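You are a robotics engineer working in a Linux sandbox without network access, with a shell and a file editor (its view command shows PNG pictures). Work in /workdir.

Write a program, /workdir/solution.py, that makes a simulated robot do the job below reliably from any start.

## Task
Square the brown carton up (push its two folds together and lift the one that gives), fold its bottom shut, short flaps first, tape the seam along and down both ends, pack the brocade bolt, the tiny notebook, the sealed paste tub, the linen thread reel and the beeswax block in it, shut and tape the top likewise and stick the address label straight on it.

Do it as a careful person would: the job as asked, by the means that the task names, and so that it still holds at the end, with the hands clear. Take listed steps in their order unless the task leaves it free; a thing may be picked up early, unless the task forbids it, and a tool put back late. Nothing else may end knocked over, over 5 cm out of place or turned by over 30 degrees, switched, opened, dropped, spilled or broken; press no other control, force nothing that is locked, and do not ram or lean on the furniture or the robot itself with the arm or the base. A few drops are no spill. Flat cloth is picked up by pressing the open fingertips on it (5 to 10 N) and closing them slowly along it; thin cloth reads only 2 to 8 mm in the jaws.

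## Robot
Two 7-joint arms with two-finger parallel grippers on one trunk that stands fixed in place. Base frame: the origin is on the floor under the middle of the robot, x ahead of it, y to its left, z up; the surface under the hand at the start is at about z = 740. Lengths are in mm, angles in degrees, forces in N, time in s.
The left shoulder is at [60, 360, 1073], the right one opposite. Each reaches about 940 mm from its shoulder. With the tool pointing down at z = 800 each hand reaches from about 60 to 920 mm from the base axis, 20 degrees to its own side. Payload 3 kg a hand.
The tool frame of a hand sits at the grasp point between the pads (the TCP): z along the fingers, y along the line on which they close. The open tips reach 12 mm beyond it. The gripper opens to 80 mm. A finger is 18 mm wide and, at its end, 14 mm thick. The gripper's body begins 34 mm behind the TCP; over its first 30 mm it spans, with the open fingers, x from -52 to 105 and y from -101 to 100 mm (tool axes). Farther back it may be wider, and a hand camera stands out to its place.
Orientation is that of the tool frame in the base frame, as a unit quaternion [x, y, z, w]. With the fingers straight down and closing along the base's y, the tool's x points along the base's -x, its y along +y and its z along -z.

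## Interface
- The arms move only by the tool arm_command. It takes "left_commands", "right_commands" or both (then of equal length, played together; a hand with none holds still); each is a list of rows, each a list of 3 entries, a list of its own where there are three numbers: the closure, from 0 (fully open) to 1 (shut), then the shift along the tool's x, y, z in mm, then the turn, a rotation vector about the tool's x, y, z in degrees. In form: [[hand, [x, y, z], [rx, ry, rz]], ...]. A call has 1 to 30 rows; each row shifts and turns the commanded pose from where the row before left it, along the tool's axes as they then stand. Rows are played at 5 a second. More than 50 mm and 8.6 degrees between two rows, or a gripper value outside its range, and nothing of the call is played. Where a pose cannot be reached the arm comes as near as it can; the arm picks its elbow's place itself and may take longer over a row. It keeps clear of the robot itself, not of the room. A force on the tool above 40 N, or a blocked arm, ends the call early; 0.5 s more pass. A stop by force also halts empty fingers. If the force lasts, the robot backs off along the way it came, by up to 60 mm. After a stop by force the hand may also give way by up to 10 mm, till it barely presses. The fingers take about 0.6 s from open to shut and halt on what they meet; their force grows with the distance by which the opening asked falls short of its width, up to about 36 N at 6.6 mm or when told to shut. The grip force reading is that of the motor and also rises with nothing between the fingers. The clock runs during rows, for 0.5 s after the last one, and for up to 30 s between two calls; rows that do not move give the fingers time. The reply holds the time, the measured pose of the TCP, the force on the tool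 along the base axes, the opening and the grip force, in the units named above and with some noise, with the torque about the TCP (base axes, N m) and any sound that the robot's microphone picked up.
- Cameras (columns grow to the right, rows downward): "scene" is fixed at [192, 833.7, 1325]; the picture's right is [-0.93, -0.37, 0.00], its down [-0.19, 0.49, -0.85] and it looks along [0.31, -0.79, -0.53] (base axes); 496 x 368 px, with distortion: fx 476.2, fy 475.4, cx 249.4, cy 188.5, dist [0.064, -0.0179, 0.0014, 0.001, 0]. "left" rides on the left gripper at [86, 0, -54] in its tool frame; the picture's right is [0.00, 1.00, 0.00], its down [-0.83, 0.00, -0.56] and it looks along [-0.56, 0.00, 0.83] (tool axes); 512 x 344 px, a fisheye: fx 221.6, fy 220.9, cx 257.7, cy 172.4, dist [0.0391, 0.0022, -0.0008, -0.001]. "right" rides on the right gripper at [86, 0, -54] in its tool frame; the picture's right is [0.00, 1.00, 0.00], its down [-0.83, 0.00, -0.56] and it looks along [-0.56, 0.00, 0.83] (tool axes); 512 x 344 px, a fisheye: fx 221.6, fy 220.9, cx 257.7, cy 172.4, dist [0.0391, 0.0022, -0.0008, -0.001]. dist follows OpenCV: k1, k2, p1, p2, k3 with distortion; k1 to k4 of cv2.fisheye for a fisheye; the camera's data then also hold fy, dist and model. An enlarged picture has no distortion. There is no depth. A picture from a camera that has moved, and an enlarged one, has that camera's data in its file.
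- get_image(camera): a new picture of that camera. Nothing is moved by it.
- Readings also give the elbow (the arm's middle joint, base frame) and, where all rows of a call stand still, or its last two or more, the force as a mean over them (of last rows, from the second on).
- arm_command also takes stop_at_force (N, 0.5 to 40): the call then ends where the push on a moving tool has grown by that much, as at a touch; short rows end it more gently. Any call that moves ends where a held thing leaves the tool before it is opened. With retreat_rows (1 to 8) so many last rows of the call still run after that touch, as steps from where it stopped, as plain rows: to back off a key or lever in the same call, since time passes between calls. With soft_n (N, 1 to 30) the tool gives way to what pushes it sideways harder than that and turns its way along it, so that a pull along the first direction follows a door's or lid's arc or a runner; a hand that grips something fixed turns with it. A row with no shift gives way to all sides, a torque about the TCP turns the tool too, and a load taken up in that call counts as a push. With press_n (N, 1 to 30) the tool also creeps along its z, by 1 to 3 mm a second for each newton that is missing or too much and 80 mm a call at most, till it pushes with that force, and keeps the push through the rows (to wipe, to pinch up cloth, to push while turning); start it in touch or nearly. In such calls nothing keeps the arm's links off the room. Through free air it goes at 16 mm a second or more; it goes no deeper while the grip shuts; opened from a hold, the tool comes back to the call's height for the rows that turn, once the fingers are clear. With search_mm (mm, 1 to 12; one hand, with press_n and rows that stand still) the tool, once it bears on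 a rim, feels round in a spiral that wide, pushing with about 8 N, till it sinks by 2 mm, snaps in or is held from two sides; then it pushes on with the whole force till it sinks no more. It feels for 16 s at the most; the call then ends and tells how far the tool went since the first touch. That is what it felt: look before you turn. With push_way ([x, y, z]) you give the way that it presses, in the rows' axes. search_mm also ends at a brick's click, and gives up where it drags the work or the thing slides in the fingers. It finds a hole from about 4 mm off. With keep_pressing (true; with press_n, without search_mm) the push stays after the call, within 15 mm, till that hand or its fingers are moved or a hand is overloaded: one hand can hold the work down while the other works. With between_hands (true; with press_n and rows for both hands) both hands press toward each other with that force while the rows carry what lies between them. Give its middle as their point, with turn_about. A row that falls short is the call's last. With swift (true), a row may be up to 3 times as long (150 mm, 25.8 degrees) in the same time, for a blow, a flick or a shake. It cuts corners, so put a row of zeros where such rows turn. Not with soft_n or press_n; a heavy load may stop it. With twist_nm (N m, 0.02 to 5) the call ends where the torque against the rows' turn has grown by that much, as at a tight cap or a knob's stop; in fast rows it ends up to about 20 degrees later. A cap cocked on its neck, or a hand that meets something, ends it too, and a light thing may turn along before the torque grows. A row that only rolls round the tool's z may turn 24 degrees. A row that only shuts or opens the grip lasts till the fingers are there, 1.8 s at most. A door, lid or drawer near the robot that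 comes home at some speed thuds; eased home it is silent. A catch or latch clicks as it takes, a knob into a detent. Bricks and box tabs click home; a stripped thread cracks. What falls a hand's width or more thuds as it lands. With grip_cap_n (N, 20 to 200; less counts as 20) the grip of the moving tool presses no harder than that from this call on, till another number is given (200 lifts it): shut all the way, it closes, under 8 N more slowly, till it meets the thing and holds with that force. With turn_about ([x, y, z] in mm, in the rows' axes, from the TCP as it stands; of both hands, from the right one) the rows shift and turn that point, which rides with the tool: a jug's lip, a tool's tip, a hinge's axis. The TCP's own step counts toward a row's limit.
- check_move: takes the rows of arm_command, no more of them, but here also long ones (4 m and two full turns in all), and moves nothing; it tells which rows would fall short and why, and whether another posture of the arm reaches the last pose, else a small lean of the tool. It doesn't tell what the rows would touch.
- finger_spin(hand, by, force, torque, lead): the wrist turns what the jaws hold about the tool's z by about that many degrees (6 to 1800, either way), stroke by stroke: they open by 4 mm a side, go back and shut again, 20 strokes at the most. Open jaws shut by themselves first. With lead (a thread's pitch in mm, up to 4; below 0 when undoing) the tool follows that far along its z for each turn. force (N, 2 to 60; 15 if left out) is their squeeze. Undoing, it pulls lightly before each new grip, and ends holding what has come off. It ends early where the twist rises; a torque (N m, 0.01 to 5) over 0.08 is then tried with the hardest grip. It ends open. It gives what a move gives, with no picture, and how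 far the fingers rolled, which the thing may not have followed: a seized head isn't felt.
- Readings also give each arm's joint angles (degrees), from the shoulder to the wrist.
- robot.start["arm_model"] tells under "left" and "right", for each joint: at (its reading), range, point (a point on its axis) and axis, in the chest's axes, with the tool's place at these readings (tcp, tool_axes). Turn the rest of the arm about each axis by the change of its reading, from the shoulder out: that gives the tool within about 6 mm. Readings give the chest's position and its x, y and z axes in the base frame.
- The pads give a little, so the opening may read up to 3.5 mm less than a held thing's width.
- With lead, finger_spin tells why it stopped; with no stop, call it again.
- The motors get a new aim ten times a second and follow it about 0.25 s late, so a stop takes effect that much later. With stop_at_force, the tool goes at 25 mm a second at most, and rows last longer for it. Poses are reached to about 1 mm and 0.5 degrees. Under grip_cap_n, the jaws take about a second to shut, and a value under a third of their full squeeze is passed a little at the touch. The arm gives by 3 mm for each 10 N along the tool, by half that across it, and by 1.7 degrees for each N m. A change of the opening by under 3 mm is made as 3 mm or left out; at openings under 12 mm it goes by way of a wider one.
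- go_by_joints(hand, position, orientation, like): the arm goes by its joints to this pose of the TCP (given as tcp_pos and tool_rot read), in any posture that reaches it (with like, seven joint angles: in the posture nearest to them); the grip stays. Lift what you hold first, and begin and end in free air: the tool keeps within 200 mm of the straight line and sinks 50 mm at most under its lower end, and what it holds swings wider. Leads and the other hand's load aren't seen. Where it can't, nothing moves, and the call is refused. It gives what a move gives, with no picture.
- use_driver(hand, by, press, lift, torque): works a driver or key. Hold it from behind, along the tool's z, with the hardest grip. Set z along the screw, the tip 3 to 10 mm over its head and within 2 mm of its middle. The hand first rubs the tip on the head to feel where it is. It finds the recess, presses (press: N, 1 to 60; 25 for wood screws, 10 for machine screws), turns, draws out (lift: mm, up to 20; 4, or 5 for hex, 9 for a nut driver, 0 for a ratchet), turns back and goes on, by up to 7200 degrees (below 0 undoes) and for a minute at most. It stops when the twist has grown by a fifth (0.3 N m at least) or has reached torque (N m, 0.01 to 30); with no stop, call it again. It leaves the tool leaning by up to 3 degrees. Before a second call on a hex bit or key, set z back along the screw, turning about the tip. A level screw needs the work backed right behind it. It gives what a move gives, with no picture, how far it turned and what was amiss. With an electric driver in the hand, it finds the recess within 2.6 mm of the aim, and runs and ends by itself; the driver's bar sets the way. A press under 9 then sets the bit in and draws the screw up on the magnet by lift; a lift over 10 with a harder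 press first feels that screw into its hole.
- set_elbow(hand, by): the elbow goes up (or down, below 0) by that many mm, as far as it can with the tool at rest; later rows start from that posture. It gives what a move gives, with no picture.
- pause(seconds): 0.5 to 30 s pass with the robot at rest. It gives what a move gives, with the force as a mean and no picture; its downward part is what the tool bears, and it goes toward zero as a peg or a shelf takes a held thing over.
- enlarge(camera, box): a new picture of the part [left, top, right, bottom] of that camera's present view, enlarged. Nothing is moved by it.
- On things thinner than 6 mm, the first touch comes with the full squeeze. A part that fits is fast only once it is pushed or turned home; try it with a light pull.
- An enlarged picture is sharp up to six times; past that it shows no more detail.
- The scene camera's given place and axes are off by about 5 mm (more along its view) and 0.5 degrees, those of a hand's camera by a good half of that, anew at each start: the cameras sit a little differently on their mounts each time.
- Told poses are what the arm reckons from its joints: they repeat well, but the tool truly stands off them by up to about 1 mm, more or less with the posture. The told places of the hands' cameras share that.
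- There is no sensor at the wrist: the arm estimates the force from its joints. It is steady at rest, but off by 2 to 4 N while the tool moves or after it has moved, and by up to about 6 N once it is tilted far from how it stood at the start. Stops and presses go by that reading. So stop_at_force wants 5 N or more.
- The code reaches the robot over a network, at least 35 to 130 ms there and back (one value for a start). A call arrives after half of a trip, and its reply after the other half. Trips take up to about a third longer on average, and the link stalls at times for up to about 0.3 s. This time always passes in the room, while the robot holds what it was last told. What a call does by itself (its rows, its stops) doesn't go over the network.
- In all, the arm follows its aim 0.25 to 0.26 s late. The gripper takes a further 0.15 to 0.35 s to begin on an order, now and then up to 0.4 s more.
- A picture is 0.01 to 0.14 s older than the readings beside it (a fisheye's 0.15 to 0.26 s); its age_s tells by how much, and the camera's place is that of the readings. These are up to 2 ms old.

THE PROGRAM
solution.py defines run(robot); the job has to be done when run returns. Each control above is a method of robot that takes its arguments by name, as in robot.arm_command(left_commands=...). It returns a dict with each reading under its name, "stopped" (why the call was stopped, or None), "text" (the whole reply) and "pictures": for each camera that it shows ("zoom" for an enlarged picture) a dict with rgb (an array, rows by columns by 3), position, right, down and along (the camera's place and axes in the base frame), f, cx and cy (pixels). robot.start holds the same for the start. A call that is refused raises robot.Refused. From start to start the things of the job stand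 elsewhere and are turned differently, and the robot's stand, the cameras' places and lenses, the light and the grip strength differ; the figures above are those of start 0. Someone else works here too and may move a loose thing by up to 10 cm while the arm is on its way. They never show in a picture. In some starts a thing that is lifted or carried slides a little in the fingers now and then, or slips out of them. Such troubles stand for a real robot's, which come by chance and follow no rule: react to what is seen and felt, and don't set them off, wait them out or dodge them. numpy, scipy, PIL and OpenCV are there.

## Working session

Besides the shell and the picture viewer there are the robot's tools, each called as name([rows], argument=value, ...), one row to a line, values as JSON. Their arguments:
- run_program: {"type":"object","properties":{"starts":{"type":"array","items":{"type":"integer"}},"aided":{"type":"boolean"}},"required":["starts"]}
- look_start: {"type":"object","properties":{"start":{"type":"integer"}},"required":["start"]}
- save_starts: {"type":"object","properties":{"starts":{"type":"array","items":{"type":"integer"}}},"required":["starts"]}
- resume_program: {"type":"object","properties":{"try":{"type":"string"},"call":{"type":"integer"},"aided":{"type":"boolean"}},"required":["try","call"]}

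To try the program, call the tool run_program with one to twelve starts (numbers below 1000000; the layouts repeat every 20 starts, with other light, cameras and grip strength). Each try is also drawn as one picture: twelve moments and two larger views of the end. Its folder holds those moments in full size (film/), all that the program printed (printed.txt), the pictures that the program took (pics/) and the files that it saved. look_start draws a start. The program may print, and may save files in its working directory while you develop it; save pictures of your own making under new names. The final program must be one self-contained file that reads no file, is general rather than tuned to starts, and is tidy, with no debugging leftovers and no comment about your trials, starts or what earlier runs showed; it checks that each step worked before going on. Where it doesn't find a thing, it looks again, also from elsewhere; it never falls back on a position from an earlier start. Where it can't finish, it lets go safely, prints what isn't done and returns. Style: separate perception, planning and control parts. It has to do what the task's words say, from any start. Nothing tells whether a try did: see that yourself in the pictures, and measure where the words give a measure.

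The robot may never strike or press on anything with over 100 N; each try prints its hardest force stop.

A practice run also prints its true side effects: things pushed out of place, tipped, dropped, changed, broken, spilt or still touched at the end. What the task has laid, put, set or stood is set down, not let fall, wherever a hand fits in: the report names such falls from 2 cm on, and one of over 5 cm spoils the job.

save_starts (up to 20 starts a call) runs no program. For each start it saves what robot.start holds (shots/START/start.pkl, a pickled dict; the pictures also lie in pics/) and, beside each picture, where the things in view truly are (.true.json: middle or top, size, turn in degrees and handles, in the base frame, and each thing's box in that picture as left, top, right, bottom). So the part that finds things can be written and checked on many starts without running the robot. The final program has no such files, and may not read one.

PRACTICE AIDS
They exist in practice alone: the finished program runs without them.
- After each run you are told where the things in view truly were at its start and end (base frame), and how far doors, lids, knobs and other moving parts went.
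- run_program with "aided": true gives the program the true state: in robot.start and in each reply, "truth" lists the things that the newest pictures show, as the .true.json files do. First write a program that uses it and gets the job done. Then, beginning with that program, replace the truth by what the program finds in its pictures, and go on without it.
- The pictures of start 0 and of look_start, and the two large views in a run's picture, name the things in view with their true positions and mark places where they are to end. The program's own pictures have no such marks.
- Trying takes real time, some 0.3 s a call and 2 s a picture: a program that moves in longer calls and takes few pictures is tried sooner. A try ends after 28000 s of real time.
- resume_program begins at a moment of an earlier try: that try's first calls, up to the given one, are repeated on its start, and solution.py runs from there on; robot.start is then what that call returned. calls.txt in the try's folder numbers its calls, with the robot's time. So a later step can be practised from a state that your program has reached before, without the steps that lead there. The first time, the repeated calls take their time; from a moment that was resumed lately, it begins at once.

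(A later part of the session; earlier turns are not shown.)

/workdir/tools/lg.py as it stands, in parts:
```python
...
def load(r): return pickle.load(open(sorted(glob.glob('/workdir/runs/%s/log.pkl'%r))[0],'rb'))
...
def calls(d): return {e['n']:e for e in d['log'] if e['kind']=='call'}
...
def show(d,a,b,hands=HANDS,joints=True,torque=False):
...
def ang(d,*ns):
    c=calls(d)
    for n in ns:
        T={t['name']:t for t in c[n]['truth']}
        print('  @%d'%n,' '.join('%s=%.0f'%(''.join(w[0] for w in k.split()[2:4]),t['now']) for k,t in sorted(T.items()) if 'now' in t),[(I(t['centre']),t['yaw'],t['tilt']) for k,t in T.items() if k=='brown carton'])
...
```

```bash
cd /workdir; cat tools/lg.py; cat build.py; cat dev/harness.py
```

```text
"""log tools: exec(open('tools/lg.py').read()) or python3 tools/lg.py RUN FIRST LAST"""
import sys,pickle,glob,time
exec(''.join(open(f).read() for f in sorted(glob.glob('/workdir/src/*.py'))))
exec(open('/workdir/dev/truth.py').read())
_v=open('/workdir/tools/vis.py').read(); exec(_v[_v.index('def draw'):_v.index('def surveys')])
def load(r): return pickle.load(open(sorted(glob.glob('/workdir/runs/%s/log.pkl'%r))[0],'rb'))
def runs(pat): return [f.split('/')[-2] for f in sorted(glob.glob('/workdir/runs/%s/log.pkl'%pat))]
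def calls(d): return {e['n']:e for e in d['log'] if e['kind']=='call'}
def picture(d,n):
    p=dict(list(calls(d)[n]['pics'].values())[0]); p['rgb']=cv2.imdecode(np.frombuffer(p['rgb'],np.uint8),1); return p
def views_of(d,e): return [View(dict(picture(d,n),opening=reading(d,n)[h+'_opening']),t,g) for n,h,t,g in e['views']]
def hiding_of(e): return [(s,f) for f in e['hands'] for s in HAND_SHAPES]
def P(r,h): return pose(r[h+'_tcp_pos'],Rotation.from_quat(r[h+'_tool_rot']).as_matrix())
def I(v): return ' '.join('%d'%round(x) for x in v)
def show(d,a,b,hands=HANDS,joints=True,torque=False):
    for e in d['log']:
        if not a<=e['n']<=b: continue
        if e['kind']=='say': print('   ',e['text'])
        if e['kind']=='call' and e['name'] not in('get_image','enlarge'):
            r=e['r']; o='#%d t%.0f'%(e['n'],r['clock'])
            for h in hands:
                if h+'_commands' not in e['rows'] and e['name']=='arm_command': continue
                o+=' |%s %s'%(h[0].upper(),I(r[h+'_tcp_pos']))
                if h in e.get('aim',{}): o+=' e(%s;%.0f)'%(I(P(r,h)[:3,3]-e['aim'][h][:3,3]),gap(P(r,h),e['aim'][h])[1])
                o+=' F(%s) o%.1f'%(I(r[h+'_force']),r[h+'_opening'])
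                if torque: o+=' M(%.2f %.2f %.2f)'%tuple(r[h+'_torque'])
                if joints: o+=' q[%s]'%I(r[h+'_joint angles'])
            print(o,' / '.join(e['heard'])[:110])
def pics(d,ns,cols=3,s=1):
    sheet([cv2.resize(picture(d,n)['rgb'],None,fx=s,fy=s,interpolation=cv2.INTER_AREA if s<1 else cv2.INTER_CUBIC) for n in ns],cols,tags=ns)
if __name__=='__main__' and len(sys.argv)>3 and sys.argv[0].endswith('lg.py'):
    f=''.join(sys.argv[4:]); show(load(sys.argv[1]),int(sys.argv[2]),int(sys.argv[3]),[h for h in HANDS if h[0] in f] or HANDS,'q' in f,'m' in f)
def ang(d,*ns):
    c=calls(d)
    for n in ns:
        T={t['name']:t for t in c[n]['truth']}
        print('  @%d'%n,' '.join('%s=%.0f'%(''.join(w[0] for w in k.split()[2:4]),t['now']) for k,t in sorted(T.items()) if 'now' in t),[(I(t['centre']),t['yaw'],t['tilt']) for k,t in T.items() if k=='brown carton'])
def things(d,n,keys,F=np.eye(4)):
    print('  @%d'%n,' | '.join('%s %s y%d t%d'%(t['name'].split()[-1],I(apply(inverse(F),t['centre'])),t['yaw'],t['tilt']) for t in calls(d)[n]['truth'] if any(k in t['name'] for k in keys) and 'yaw' in t and 'centre' in t))
def looks(d): return [e for e in d['log'] if e['kind']=='carton']
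def state(d,i):
    return pickle.loads(d['states'][i][1])
def reading(d,n):
    c=calls(d)
    while 'right_tcp_pos' not in c[n]['r']: n-=1
    return c[n]['r']
def mkexp(run,step,n,body,extra=''):
    """dev/exp.py for resuming RUN at call n with the job state of STEP; aims as logged"""
    import subprocess
    d=load(run); c=calls(d); aims={}
    for k in sorted(c):
        if k<=n: aims.update(c[k].get('aim',{}))
    r=reading(d,n)
    src='AIMS=%r\nASKED=%r\n'%({h:a.tolist() for h,a in aims.items()},{h:(0 if r[h+'_opening']<2 or r[h+'_grasp_force']>12 else round(r[h+'_opening'])) for h in HANDS})+extra+'''
def experiment(job):
    arms=job.arms; SPY.n=%d
    for h in HANDS: arms.set_aim(h,np.array(AIMS[h])); arms.bearing[h]=wrap(arms.bearing[h],HANDS[h]*WRIST_MIDDLE)
    arms.asked.update(ASKED)
'''%n+''.join('    '+l+'\n' for l in body.strip('\n').split('\n'))
    open('/workdir/dev/exp.py','w').write(src)
    print(subprocess.run(['/workdir/build.py','nocheat','resume=%s:%d'%(run,step),'x=/workdir/dev/exp.py'],capture_output=True,text=True),'-> use call',n)
#!/usr/bin/env python3
"""./build.py final | [nocheat] [noextra] [only=N] [resume=RUNDIR:STEP] [x=dev/exp.py]"""
import sys,glob,pickle,base64,zlib
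a=sys.argv[1:]; o=dict(x.split('=') for x in a if '=' in x)
src=''.join(open(f).read() for f in sorted(glob.glob('/workdir/src/*.py')))
if 'final' not in a:
    h=open('/workdir/dev/harness.py').read(); R=None
    if 'resume' in o:
        d,i=o['resume'].split(':'); d=glob.glob('/workdir/runs/'+d+'*')[0]; n,b=pickle.load(open(d+'/log.pkl','rb'))['states'][int(i)]
        R=(n,int(i),base64.b85encode(zlib.compress(b)).decode()); print('resume',d.split('/')[-1],'call',n)
    h=h.replace('CHEAT=True; RESUME=None; ONLY=None; EXTRA=True#OPT','CHEAT=%r; RESUME=%r; ONLY=%s; EXTRA=%r'%('nocheat' not in a,R,o.get('only'),'noextra' not in a))
    src+=open('/workdir/dev/truth.py').read()+h+(open(o['x']).read() if 'x' in o else '')
compile(src,'solution.py','exec'); open('/workdir/solution.py','w').write(src)
# ---- dev harness ----
import pickle,time,traceback,base64,zlib
CHEAT=True; RESUME=None; ONLY=None; EXTRA=True#OPT
LOG=[]; STATES={}
class Spy:
    def __init__(s,r,n): s.r=r; s.Refused=r.Refused; s.start=r.start; s.n=n; s.truth={}; s.note(r.start)
    def note(s,r):
        tr=r.get('truth') or []
        if isinstance(tr,dict): tr=tr.get('things',tr)
        for t in tr: s.truth[t['name']]=dict(t,n=s.n)
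        return tr
    def __getattr__(s,name):
        def f(**k):
            s.n+=1; r=getattr(s.r,name)(**k); tr=s.note(r)
            e=dict(kind='call',n=s.n,name=name,truth=tr,opts={a:b for a,b in k.items() if 'commands' not in a},rows={a:len(b) for a,b in k.items() if 'commands' in a},
                   r={a:b for a,b in r.items() if a not in('pictures','truth','text')},heard=[l for l in r['text'].split('\n') if l.strip() and (l.split(':')[0] not in r or l.startswith('heard')) and not l.startswith('truth')])
            e['pics']={c:dict(p,rgb=cv2.imencode('.png',np.asarray(p['rgb'],np.uint8))[1].tobytes()) for c,p in (r.get('pictures') or {}).items()}
            for p in (r.get('pictures') or {}).values(): p['n']=s.n
            LOG.append(e); return r
        return f
    def fresh(s,n): return [t for t in s.truth.values() if t['n']>=n]
_play=Arms.play
def play(s,rows,*a):
    try: return _play(s,rows,*a)
    finally:
        if LOG and LOG[-1]['kind']=='call': LOG[-1]['aim']={h:p[-1] for h,p in rows.items()}
Arms.play=play
_views=Eyes.views
def views(s,shots):
    vs=_views(s,shots)
    for v,(h,p) in zip(vs,shots): v.src=(p.get('n'),h,s.trims.get(h),s.gains[h])
    return vs
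Eyes.views=views
def say(*a): print('  #%d'%SPY.n,*a); LOG.append(dict(kind='say',n=SPY.n,text=' '.join(map(str,a))))
_follow=follow_carton
def follow_carton(vs,guesses,hiding=(),**k):
    t0=time.process_time(); c,f=_follow(vs,guesses,hiding,**k); dt=time.process_time()-t0
    tc=true_carton(SPY.fresh(min(v.src[0] for v in vs)),guesses) if SPY.truth else None
    LOG.append(dict(kind='carton',n=SPY.n,views=[v.src for v in vs],guesses=[vars(g) for g in guesses],hands=[f_ for _,f_ in hiding[::len(HAND_SHAPES)]],got=vars(c),support=f.support,count=f.count,dt=dt,true=tc and (tc[0],vars(tc[1]),tc[2])))
    if tc:
        d=np.zeros(8); d[tc[2]]=(c.values-tc[1].values)[tc[2]]
        bad=c.stance!=tc[1].stance or f.support<=.47 or np.abs(d[:2]).max()>3 or abs(d[2])>1.5 or abs(d[3])>3 or np.abs(d[4:]).max()>12
        if tc[0]>4: say('carton in no known state, rms %.0f'%tc[0])
        elif bad:
            if not CHEAT: say('carton off',np.round(d).astype(int),'%.2f'%f.support)
            if CHEAT: return tc[1],Fit(tc[1].values,1,200)
    return c,f
def _spied(fn,name_of,dyaw_of,per):
    def g(vs,*a,**k):
        t0=time.process_time(); F=fn(vs,*a,**k); dt=time.process_time()-t0; name=name_of(a); t=SPY.truth.get(name)
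        if t and t['n']<min(v.src[0] for v in vs): t=None
        LOG.append(dict(kind='thing',n=SPY.n,name=name,views=[v.src for v in vs],args=[x.name if isinstance(x,Good) else list(x) if hasattr(x,'mapping') else x for x in a],got=F,true=t,dt=dt))
        if t:
            T_=tframe(t,dyaw_of(name)); rd='tub' in name or 'reel' in name
            e=None if F is None else np.append(F[:3,3]-T_[:3,3],0 if rd else wrap(yaw_of(F)-yaw_of(T_),0,per))
            if e is None or np.abs(e).max()>4.5:
                if len(vs)==1: say(name,'off',e if e is None else np.round(e).astype(int))
                if CHEAT: return level(*t['centre'],wrap(yaw_of(T_),0,per))
        return F
    return g
find_gun=_spied(find_gun,lambda a:'red tape gun',lambda n:0,360)
find_label=_spied(find_label,lambda a:'address label',lambda n:90,180)
find_good=_spied(find_good,lambda a:a[0].name,lambda n:0 if 'wax' in n else 90,180)
_fh=follow_handle
def follow_handle(vs,gun):
    F=_fh(vs,gun); t=SPY.truth.get('red tape gun')
    LOG.append(dict(kind='handle',n=SPY.n,views=[v.src for v in vs],guess=gun,got=F,true=t if t and t['n']>=vs[0].src[0] else None))
    if F is None or max(gap(F,gun))>2.5: say('handle',None if F is None else np.append(apply(inverse(gun)@F,HANDLE_GRIP)-HANDLE_GRIP,to_rotvec((inverse(gun)@F)[:3,:3])))
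    return F
_fl=follow_held_label
def follow_held_label(vs,pinch,hiding):
    r=_fl(vs,pinch,hiding); LOG.append(dict(kind='held',n=SPY.n,views=[v.src for v in vs],pinch=pinch,hands=[f_ for _,f_ in hiding[::len(HAND_SHAPES)]],got=r)); say('label slip',r)
    return r
_fg=follow_good
def follow_good(vs,good,frame,*a):
    F=_fg(vs,good,frame,*a); t=SPY.truth.get(good.name)
    if t and t['n']>=vs[0].src[0] and (F is None or norm(F[:3,3]-t['centre'])>5): say('follow',good.name,None if F is None else F[:3,3]-t['centre'])
    return F
_tc=tape_cover
def tape_cover(vs,c):
    r=_tc(vs,c); LOG.append(dict(kind='tape',n=SPY.n,views=[v.src for v in vs],carton=vars(c),got=r))
    if min(r)<1: say('tape cover',r)
    return r
def dump(job):
    st={k:v for k,v in vars(job).items() if k not in('arms','eyes')}
    def plain(v):
        if isinstance(v,(Carton,Room,Table)): return ('@',type(v).__name__,{k:plain(x) for k,x in vars(v).items()})
        return [plain(x) for x in v] if isinstance(v,list) else v
    return pickle.dumps(dict(job={k:plain(v) for k,v in st.items()},arms={k:v for k,v in vars(job.arms).items() if k not in('robot','reading')},eyes={k:v for k,v in vars(job.eyes).items() if k!='arms'}))
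def undump(job,b):
    def full(v):
        if isinstance(v,tuple) and v and isinstance(v[0],str) and v[0]=='@': return globals()[v[1]](**{k:full(x) for k,x in v[2].items()})
        return [full(x) for x in v] if isinstance(v,list) else v
    d=pickle.loads(b); vars(job).update({k:full(v) for k,v in d['job'].items()}); vars(job.arms).update(d['arms']); vars(job.eyes).update(d['eyes'])
    if job.gun is None and job.room: job.gun=job.room.gun
def scene_zoom(job,P,half):
    if not hasattr(SPY.r,'get_image'): return
    c=SPY.__dict__.get('cam') or SPY.__dict__.setdefault('cam',job.arms.call('get_image',camera='scene')['pictures']['scene'])
    u,v=View(dict(c,model=None)).project(P); r=half*c['f']/norm(P-c['position'])
    job.arms.call('enlarge',camera='scene',box=[int(max(0,u-r)),int(max(0,v-r*.75)),int(min(496,u+r)),int(min(368,v+r*.75))])
def save(): pickle.dump(dict(log=LOG,states=STATES),open('log.pkl','wb'))
_withdraw=Job.withdraw
def withdraw(s):
    LOG.append(dict(kind='say',n=SPY.n,text='withdraw')); print('   (call %d)'%SPY.n)
    if EXTRA: s.arms.call('get_image',camera='scene')
    _withdraw(s)
Job.withdraw=withdraw
def run(robot):
    global SPY
    SPY=Spy(robot,RESUME[0] if RESUME else 0); job=Job(SPY); t0=time.time(); first=0; marks=[]
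    if RESUME: first=RESUME[1]; undump(job,zlib.decompress(base64.b85decode(RESUME[2])))
    try:
        if 'experiment' in globals(): experiment(job); return
        for i,(name,step) in list(enumerate(job.steps()))[first:ONLY]:
            STATES[i]=(SPY.n,dump(job)); LOG.append(dict(kind='say',n=SPY.n,text='STEP %d %s'%(i,name)))
            tr=job.attempt(name,step); ok=tr is None or isinstance(tr,Blemish)
            if EXTRA and ('tape' in name or 'label' in name or 'reel' in name): scene_zoom(job,job.guesses[0].middle,190)
            save()
            if not ok: print('FAILED step',i,name); break
        else: STATES[i+1]=(SPY.n,dump(job)); print('all steps done')
    except Exception: print(traceback.format_exc()[-700:])
    finally: save(); print('clock %.0f real %.0f'%(job.arms.reading['clock'],time.time()-t0))
```

```bash
cd /workdir; cat > /tmp/a.py <<'E'
exec(open('tools/lg.py').read())
for r in ['068_start225','068_start226','068_start229','068_start232','068_start222']:
    d=load(r); print(r)
    a=d['states'][1][0]; b=d['states'][2][0] if 2 in d['states'] else a+40
    b=min(b,a+32)
    show(d,a,b,joints=False)
    c=calls(d)
    for n in range(a,b+1):
        if n in c and c[n]['truth'] and any(t['name']=='brown carton' for t in c[n]['truth']) and c[n]['name']=='get_image' and c[n]['opts']['camera']!='left': ang(d,n)
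E
python3 /tmp/a.py | cut -c1-220
```

```text
068_start225
    STEP 1 square the carton up
#18 t51 |L 594 175 891 e(-1 1 0;0) F(2 -1 0) o0.0 |R 689 10 895 e(0 0 0;0) F(-1 1 2) o0.0 
#21 t54 |L 594 175 768 e(0 0 -1;0) F(0 2 -2) o0.0 |R 689 10 773 e(0 -1 0;0) F(0 0 2) o0.0 
#22 t55 |L 595 175 763 e(1 0 5;0) F(-2 2 11) o0.0 |R 689 10 765 e(1 -1 4;0) F(-3 -1 9) o0.0 
#23 t57 |L 537 160 763 e(3 1 5;1) F(6 2 9) o0.0 |R 631 -5 765 e(2 0 4;0) F(5 1 6) o0.0 
#24 t59 |L 534 160 891 e(0 0 -1;0) F(2 0 -2) o0.0 |R 629 -4 894 e(0 0 0;0) F(0 -1 1) o0.0 
#27 t63 |L 483 250 882 e(0 0 0;0) F(1 0 -1) o0.0 |R 694 -111 885 e(0 0 0;0) F(-1 0 2) o0.0 
#30 t66 |L 488 240 753 e(0 0 0;0) F(2 2 -1) o0.0 |R 688 -99 758 e(0 -1 0;0) F(0 2 2) o0.0 
#31 t70 |L 490 237 752 e(-1 2 -1;0) F(-2 7 -1) o0.0 |R 671 -70 846 e(2 -3 2;1) F(4 -5 4) o0.0 
#32 t72 |L 489 238 753 e(0 0 0;0) F(1 -1 -1) o0.0 |R 689 -101 784 e(1 0 0;0) F(-1 2 1) o0.0 
#33 t75 |L 489 238 753 e(0 0 0;0) F(1 -1 -1) o0.0 |R 664 -58 854 e(0 0 1;0) F(0 -1 0) o80.0 
#34 t77 |R 664 -59 787 e(0 0 1;0) F(-1 0 1) o80.0 
#35 t83 |L 481 253 759 e(-3 5 -2;1) F(-7 13 -3) o0.0 |R 631 3 882 e(9 -10 10;2) F(8 -18 16) o80.0 
#36 t89 |L 458 294 771 e(-2 6 4;3) F(-11 16 11) o0.0 |R 579 90 912 e(7 -7 16;3) F(2 -17 28) o80.0 
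#37 t92 |L 382 419 990 e(0 0 0;0) F(0 0 -1) o0.0 
#38 t94 |R 557 131 912 e(20 -27 48;3) F(0 2 7) o80.0 
    withdraw
#40 t96 |R 559 124 1056 e(0 -2 -4;1) F(-1 2 1) o80.0 
#41 t98 |L 382 419 1060 e(0 0 0;0) F(0 1 -1) o0.0 
#42 t102 |L 657 273 1140 e(1 0 -1;0) F(2 0 -1) o0.0 |R 454 -21 1136 e(1 -3 -5;1) F(0 2 2) o80.0 
    carton off [ 29 -40   0  23   0   0   0   0] 0.34
#45 t112 |L 554 305 1141 e(0 0 -1;0) F(3 1 -2) o0.0 |R 555 -52 1139 e(1 -1 -2;1) F(0 -1 3) o80.0 
#48 t125 |L 434 320 903 e(0 0 0;0) F(0 0 -2) o0.0 |R 599 63 1000 e(0 0 -1;0) F(0 0 2) o80.0 
#49 t127 |L 434 319 761 e(0 -1 7;0) F(-1 -1 24) o0.0 |R 598 64 920 e(0 0 -1;0) F(-2 0 2) o80.0 
  @20 bb=0 bt=0 bw=178 lb=0 lt=0 lw=2 rb=-0 rt=-0 [('608 148 742', -60.0, 0)]
  @26 bb=0 bt=0 bw=178 lb=0 lt=0 lw=2 rb=-0 rt=-0 [('550 133 742', -60.0, 0)]
  @29 bw=178 lb=0 lt=0 lw=2 rb=-0 rt=-0 rw=2 [('550 133 742', -60.0, 0)]
  @39 bb=0 bt=0 bw=80 ft=3 lw=100 rb=-0 rt=-0 rw=100 [('533 170 743', -58.0, 1)]
  @44 bb=0 bt=0 bw=136 lt=-1 lw=44 rb=-0 rt=-0 rw=44 [('498 220 743', -57.0, 1)]
  @47 bb=0 bt=0 bw=136 lb=0 lt=-1 lw=44 rb=-0 rw=44 [('498 220 743', -57.0, 1)]
068_start226
    STEP 1 square the carton up
#18 t52 |L 565 90 891 e(0 1 -1;0) F(0 -1 0) o0.0 |R 530 -98 894 e(0 0 0;0) F(0 0 1) o0.0 
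#21 t55 |L 565 90 770 e(0 0 0;0) F(0 -2 1) o0.0 |R 530 -97 773 e(0 0 0;0) F(0 -1 0) o0.0 
#22 t56 |L 565 90 763 e(0 0 5;0) F(-1 -2 1) o0.0 |R 529 -97 766 e(0 0 5;0) F(0 -1 0) o0.0 
    withdraw
#24 t60 |R 529 -97 1060 e(-1 0 0;0) F(-2 0 0) o0.0 
#25 t63 |L 565 89 1060 e(0 -1 0;0) F(-1 0 -2) o0.0 
#26 t66 |L 574 164 1132 e(0 0 -1;0) F(-1 -1 0) o0.0 |R 366 -130 1133 e(0 1 0;0) F(-1 0 -2) o0.0 
#29 t70 |L 564 89 891 e(-1 0 0;0) F(1 0 0) o0.0 |R 531 -98 895 e(1 1 0;0) F(0 0 -2) o0.0 
#32 t73 |L 566 89 769 e(0 0 -1;0) F(0 0 -1) o0.0 |R 530 -98 772 e(0 0 -1;0) F(0 0 0) o0.0 
#33 t74 |L 566 89 763 e(1 0 5;0) F(-3 2 10) o0.0 |R 530 -98 766 e(1 0 5;0) F(-4 -2 12) o0.0 
#34 t76 |L 493 118 763 e(3 -1 5;0) F(4 0 9) o0.0 |R 458 -69 765 e(3 -2 4;0) F(2 -5 11) o0.0 
#35 t78 |L 490 118 891 e(0 -1 0;0) F(0 -1 -1) o0.0 |R 454 -68 894 e(0 -1 0;0) F(0 0 0) o0.0 
#38 t83 |L 511 220 882 e(0 0 0;0) F(0 -2 -1) o0.0 |R 437 -192 884 e(0 -1 -1;1) F(0 0 0) o0.0 
#41 t85 |L 509 210 753 e(1 0 0;0) F(0 -1 1) o0.0 |R 439 -178 757 e(0 0 -1;0) F(0 0 -1) o0.0 
#42 t89 |L 509 208 753 e(1 5 -1;0) F(0 8 0) o0.0 |R 446 -145 845 e(0 -3 1;0) F(-2 -10 4) o0.0 
#43 t91 |L 508 207 753 e(0 0 0;0) F(-1 -2 0) o0.0 |R 439 -180 784 e(0 0 0;0) F(0 0 0) o0.0 
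#44 t94 |L 508 207 753 e(0 0 0;0) F(-1 -2 0) o0.0 |R 448 -132 853 e(0 -1 0;0) F(-1 0 -1) o79.8 
#45 t96 |R 447 -132 786 e(0 0 0;0) F(-1 0 1) o79.8 
#46 t102 |L 510 219 760 e(0 1 0;0) F(-1 2 1) o0.0 |R 462 -52 873 e(0 -2 0;0) F(-2 -5 0) o80.2 
#47 t108 |L 522 271 771 e(4 7 4;3) F(0 4 4) o0.0 |R 481 26 904 e(1 -20 8;3) F(-1 -4 0) o80.2 
    withdraw
#49 t110 |R 480 18 1060 e(1 1 0;0) F(0 0 -1) o79.8 
  @20 bb=0 bt=0 bw=178 ft=0 lb=0 lt=0 lw=2 rb=-0 [('559 60 742', -101.0, 0)]
  @23 bb=0 bt=0 bw=178 ft=0 lb=0 lt=0 lw=2 rb=-0 [('559 60 742', -100.0, 0)]
  @28 bb=0 bw=178 fb=0 ft=0 lb=0 lt=0 lw=2 rb=-0 [('560 60 742', -101.0, 0)]
  @31 bb=0 bt=0 bw=178 fb=0 lb=0 lt=0 lw=2 rb=-0 [('560 60 742', -101.0, 0)]
  @37 bb=0 bt=0 bw=178 fb=0 lb=0 lt=0 lw=2 rb=-0 [('487 89 742', -100.0, 0)]
  @40 bw=178 lb=0 lt=0 lw=2 rb=-0 rt=0 rw=2 [('487 89 742', -100.0, 0)]
  @48 bb=0 bw=139 lb=0 lt=-0 lw=41 rb=-0 rt=0 rw=41 [('504 163 769', -100.0, 14)]
068_start229
    STEP 1 square the carton up
#18 t48 |L 666 53 890 e(-1 0 -2;0) F(1 1 1) o0.0 |R 691 -135 894 e(0 1 0;0) F(-1 0 0) o0.0 
#21 t52 |L 666 53 769 e(-1 0 0;0) F(2 0 0) o0.0 |R 690 -135 772 e(0 0 0;0) F(-1 -2 0) o0.0 
#22 t53 |L 667 53 762 e(0 0 4;0) F(-2 1 10) o0.0 |R 690 -135 765 e(0 0 4;0) F(-3 -2 6) o0.0 
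#23 t55 |L 624 67 762 e(2 -1 4;0) F(5 -1 8) o0.0 |R 594 -120 765 e(3 0 4;0) F(4 0 6) o0.0 
#24 t57 |L 621 68 892 e(-1 0 0;0) F(1 0 -1) o0.0 |R 592 -120 894 e(0 0 0;0) F(-1 -2 -2) o0.0 
#27 t61 |L 636 170 882 e(0 0 0;0) F(1 0 0) o0.0 |R 582 -244 886 e(0 0 1;0) F(-1 -1 2) o0.0 
#30 t64 |L 634 160 754 e(0 0 0;0) F(0 2 1) o0.0 |R 583 -230 757 e(0 1 0;0) F(0 0 -1) o0.0 
#31 t68 |L 634 157 753 e(1 4 0;0) F(2 9 0) o0.0 |R 588 -197 846 e(0 -3 2;0) F(0 -7 1) o0.0 
#32 t70 |L 634 157 754 e(0 0 0;0) F(1 1 0) o0.0 |R 583 -232 784 e(0 0 0;0) F(-2 2 -1) o0.0 
#33 t73 |L 634 157 754 e(0 0 0;0) F(1 1 0) o0.0 |R 590 -184 854 e(0 0 1;0) F(-2 -1 -1) o80.0 
#34 t75 |R 589 -184 787 e(0 1 1;0) F(-1 -2 0) o80.0 
#35 t81 |L 636 169 761 e(0 1 0;0) F(1 2 1) o0.0 |R 600 -103 874 e(0 -1 1;0) F(-1 -4 0) o80.0 
#36 t87 |L 645 225 770 e(3 11 3;2) F(4 20 6) o0.0 |R 616 -20 907 e(4 -14 10;2) F(-7 -34 17) o80.0 
#37 t88 |L 645 226 772 e(-16 -140 -218;3) F(0 2 3) o0.0 
    withdraw
#39 t90 |R 615 -31 1070 e(3 -18 10;2) F(0 1 -1) o80.0 
#40 t94 |L 645 224 1058 e(-1 -3 -2;0) F(1 0 -2) o0.0 
#41 t97 |L 719 172 1139 e(0 -3 -2;0) F(0 1 -2) o0.0 |R 516 -117 1141 e(0 -1 0;0) F(0 1 0) o80.0 
#44 t110 |L 647 211 903 e(0 0 0;0) F(1 0 0) o0.0 |R 599 -131 922 e(0 0 0;0) F(-1 -1 0) o80.0 
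#45 t112 |L 646 212 753 e(-1 1 -1;0) F(1 0 0) o0.0 |R 599 -132 842 e(0 -1 0;0) F(-2 1 1) o80.0 
#46 t113 |R 599 -132 775 e(1 -1 0;0) F(-1 2 1) o80.0 
#47 t120 |L 648 219 757 e(0 2 0;0) F(0 2 -1) o0.0 |R 609 -60 867 e(0 -1 1;0) F(0 -4 -1) o80.0 
#48 t126 |L 658 281 770 e(3 12 4;2) F(2 4 0) o0.0 |R 630 33 906 e(6 -16 10;2) F(-1 -5 1) o80.0 
    withdraw
  @20 bb=0 bt=0 bw=178 lb=0 lt=0 lw=2 rt=-0 rw=2 [('670 23 742', -83.0, 0)]
  @26 bb=0 bt=0 bw=178 lb=0 lt=0 lw=2 rb=-0 rw=2 [('618 37 742', -98.0, 0)]
  @29 bt=0 bw=178 lb=0 lt=0 lw=2 rb=-0 rt=-0 rw=2 [('618 37 742', -98.0, 0)]
  @38 bb=0 bt=0 bw=140 fb=0 lb=0 lt=0 lw=40 rb=-0 rt=-0 rw=40 [('634 118 771', -97.0, 16)]
068_start232
    STEP 1 square the carton up
#18 t55 |L 490 60 892 e(1 -1 1;0) F(1 3 -2) o0.0 |R 459 -126 894 e(0 1 0;0) F(0 1 -1) o0.0 
#21 t58 |L 489 61 770 e(0 0 0;0) F(1 2 -3) o0.0 |R 459 -127 773 e(0 0 0;0) F(0 0 0) o0.0 
#22 t59 |L 490 61 763 e(0 0 5;0) F(-2 4 10) o0.0 |R 459 -127 765 e(0 -1 4;0) F(0 -3 9) o0.0 
#23 t61 |L 432 90 763 e(3 -1 5;1) F(4 2 11) o0.0 |R 400 -98 765 e(1 -1 4;1) F(3 -6 9) o0.0 
#24 t63 |L 430 90 892 e(0 0 0;0) F(0 4 -1) o0.0 |R 398 -97 894 e(-1 0 0;0) F(1 0 0) o0.0 
#27 t67 |L 449 192 882 e(0 0 0;0) F(1 2 -1) o0.0 |R 380 -220 885 e(0 0 0;0) F(0 0 0) o0.0 
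#30 t70 |L 446 181 753 e(0 -1 -1;0) F(0 1 -2) o0.0 |R 381 -206 757 e(-1 0 0;0) F(1 -1 -1) o0.0 
#31 t74 |L 445 179 753 e(0 4 0;0) F(3 13 -4) o0.0 |R 388 -174 846 e(-1 -3 2;0) F(-1 -13 7) o0.0 
#32 t76 |L 446 178 753 e(0 -1 0;0) F(0 2 -2) o0.0 |R 382 -209 784 e(-1 0 0;0) F(1 0 0) o0.0 
#33 t80 |L 446 178 753 e(0 -1 0;0) F(0 2 -2) o0.0 |R 389 -161 853 e(-1 -1 0;0) F(0 -1 0) o80.1 
#34 t81 |R 389 -161 786 e(-1 0 0;0) F(2 1 -1) o80.1 
#35 t88 |L 447 191 761 e(0 1 0;0) F(2 5 0) o0.0 |R 403 -81 873 e(0 -2 0;0) F(0 -4 0) o80.1 
#36 t92 |L 456 234 770 e(1 -3 4;3) F(2 8 0) o0.0 |R 418 -15 906 e(-1 -32 10;6) F(0 -6 -1) o80.1 
    withdraw
#38 t95 |R 416 -23 1059 e(0 3 -1;1) F(1 0 -3) o80.1 
#39 t98 |L 456 229 1060 e(-1 -6 0;1) F(0 3 -2) o0.0 
#40 t102 |L 526 190 1140 e(-1 -8 -1;1) F(2 2 -1) o0.0 |R 323 -89 1141 e(0 4 0;1) F(1 0 0) o80.1 
#43 t108 |L 446 182 904 e(0 0 1;0) F(0 2 -1) o0.0 |R 382 -151 946 e(0 2 0;0) F(2 0 -2) o80.1 
#44 t110 |L 446 182 759 e(0 0 6;0) F(-6 4 20) o0.0 |R 381 -152 866 e(-1 1 0;0) F(3 2 -2) o80.1 
#45 t112 |R 381 -152 798 e(-1 1 -1;0) F(2 1 -1) o80.1 
#46 t119 |L 449 201 763 e(0 2 -1;1) F(2 7 2) o0.0 |R 399 -65 879 e(0 -2 1;0) F(0 -8 2) o80.1 
#47 t124 |L 458 246 764 e(1 6 -3;2) F(4 18 -5) o0.0 |R 414 17 897 e(-1 -4 1;1) F(-2 -16 1) o80.1 
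#48 t126 |L 485 390 990 e(0 1 0;0) F(1 2 0) o0.0 
#49 t133 |R 428 92 863 e(0 1 0;0) F(1 0 -2) o80.1 
  @20 bb=0 bt=0 bw=178 fb=0 ft=0 lb=0 lt=0 lw=2 rb=-0 [('484 31 742', -99.0, 0)]
  @26 bb=0 bt=0 bw=178 fb=0 ft=0 lb=0 lt=0 lw=2 rb=-0 [('426 60 742', -99.0, 0)]
  @29 bb=0 bw=178 lb=0 lt=0 lw=2 rb=-0 rt=-0 rw=2 [('426 60 742', -99.0, 0)]
  @37 bb=0 bt=0 bw=112 lb=0 lt=0 lw=68 rb=-0 rt=-0 rw=68 [('436 94 754', -99.0, 7)]
  @42 bb=0 bt=0 bw=163 lt=-0 lw=17 rb=-0 rt=-0 rw=17 [('423 66 742', -101.0, 0)]
068_start222
    STEP 1 square the carton up
#18 t54 |L 494 311 882 e(-1 1 0;0) F(0 -1 -2) o0.0 |R 472 -105 884 e(-1 1 -1;0) F(-1 0 0) o0.0 
#21 t57 |L 493 296 754 e(-1 0 0;0) F(-2 -1 -1) o0.0 |R 470 -97 758 e(0 0 0;0) F(0 -1 1) o0.0 
#22 t62 |L 493 292 754 e(-1 3 0;0) F(-1 7 -2) o0.0 |R 473 -64 844 e(1 -4 1;0) F(-2 -8 3) o0.0 
#23 t63 |L 493 293 754 e(0 0 0;0) F(-1 -2 -2) o0.0 |R 470 -100 784 e(0 -1 0;0) F(-1 0 0) o0.0 
#24 t67 |L 493 293 754 e(0 0 0;0) F(-1 -2 -2) o0.0 |R 472 -51 854 e(0 -1 1;0) F(0 0 0) o79.7 
#25 t68 |R 472 -51 786 e(0 0 0;0) F(0 0 2) o79.7 
#26 t75 |L 495 306 763 e(0 2 2;1) F(-1 6 5) o0.0 |R 478 29 873 e(0 -3 1;0) F(0 -8 1) o79.9 
#27 t80 |L 498 357 770 e(1 6 3;3) F(-2 19 8) o0.0 |R 486 124 900 e(2 -5 3;1) F(-2 -14 7) o79.9 
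#28 t83 |L 507 503 990 e(0 0 0;0) F(-2 -2 -2) o0.0 
#29 t90 |R 488 200 864 e(0 0 1;0) F(0 0 3) o79.9 
#30 t92 |R 488 200 864 e(0 0 1;0) F(1 0 3) o79.9 
#31 t95 |R 478 44 955 e(0 0 0;0) F(1 0 -1) o79.7 
#32 t99 |L 588 310 1141 e(1 0 0;0) F(-2 1 -1) o0.0 |R 384 19 1142 e(-1 -1 0;0) F(0 -2 0) o79.7 
    STEP 2 stand it bottom up
  @20 bw=178 lb=0 lt=0 lw=2 rb=-0 rt=-0 rw=2 [('487 177 742', -93.0, 0)]
  @34 bb=0 bt=0 bw=96 lb=0 lt=0 lw=84 rb=-0 rw=84 [('489 189 742', -93.0, 0)]
```

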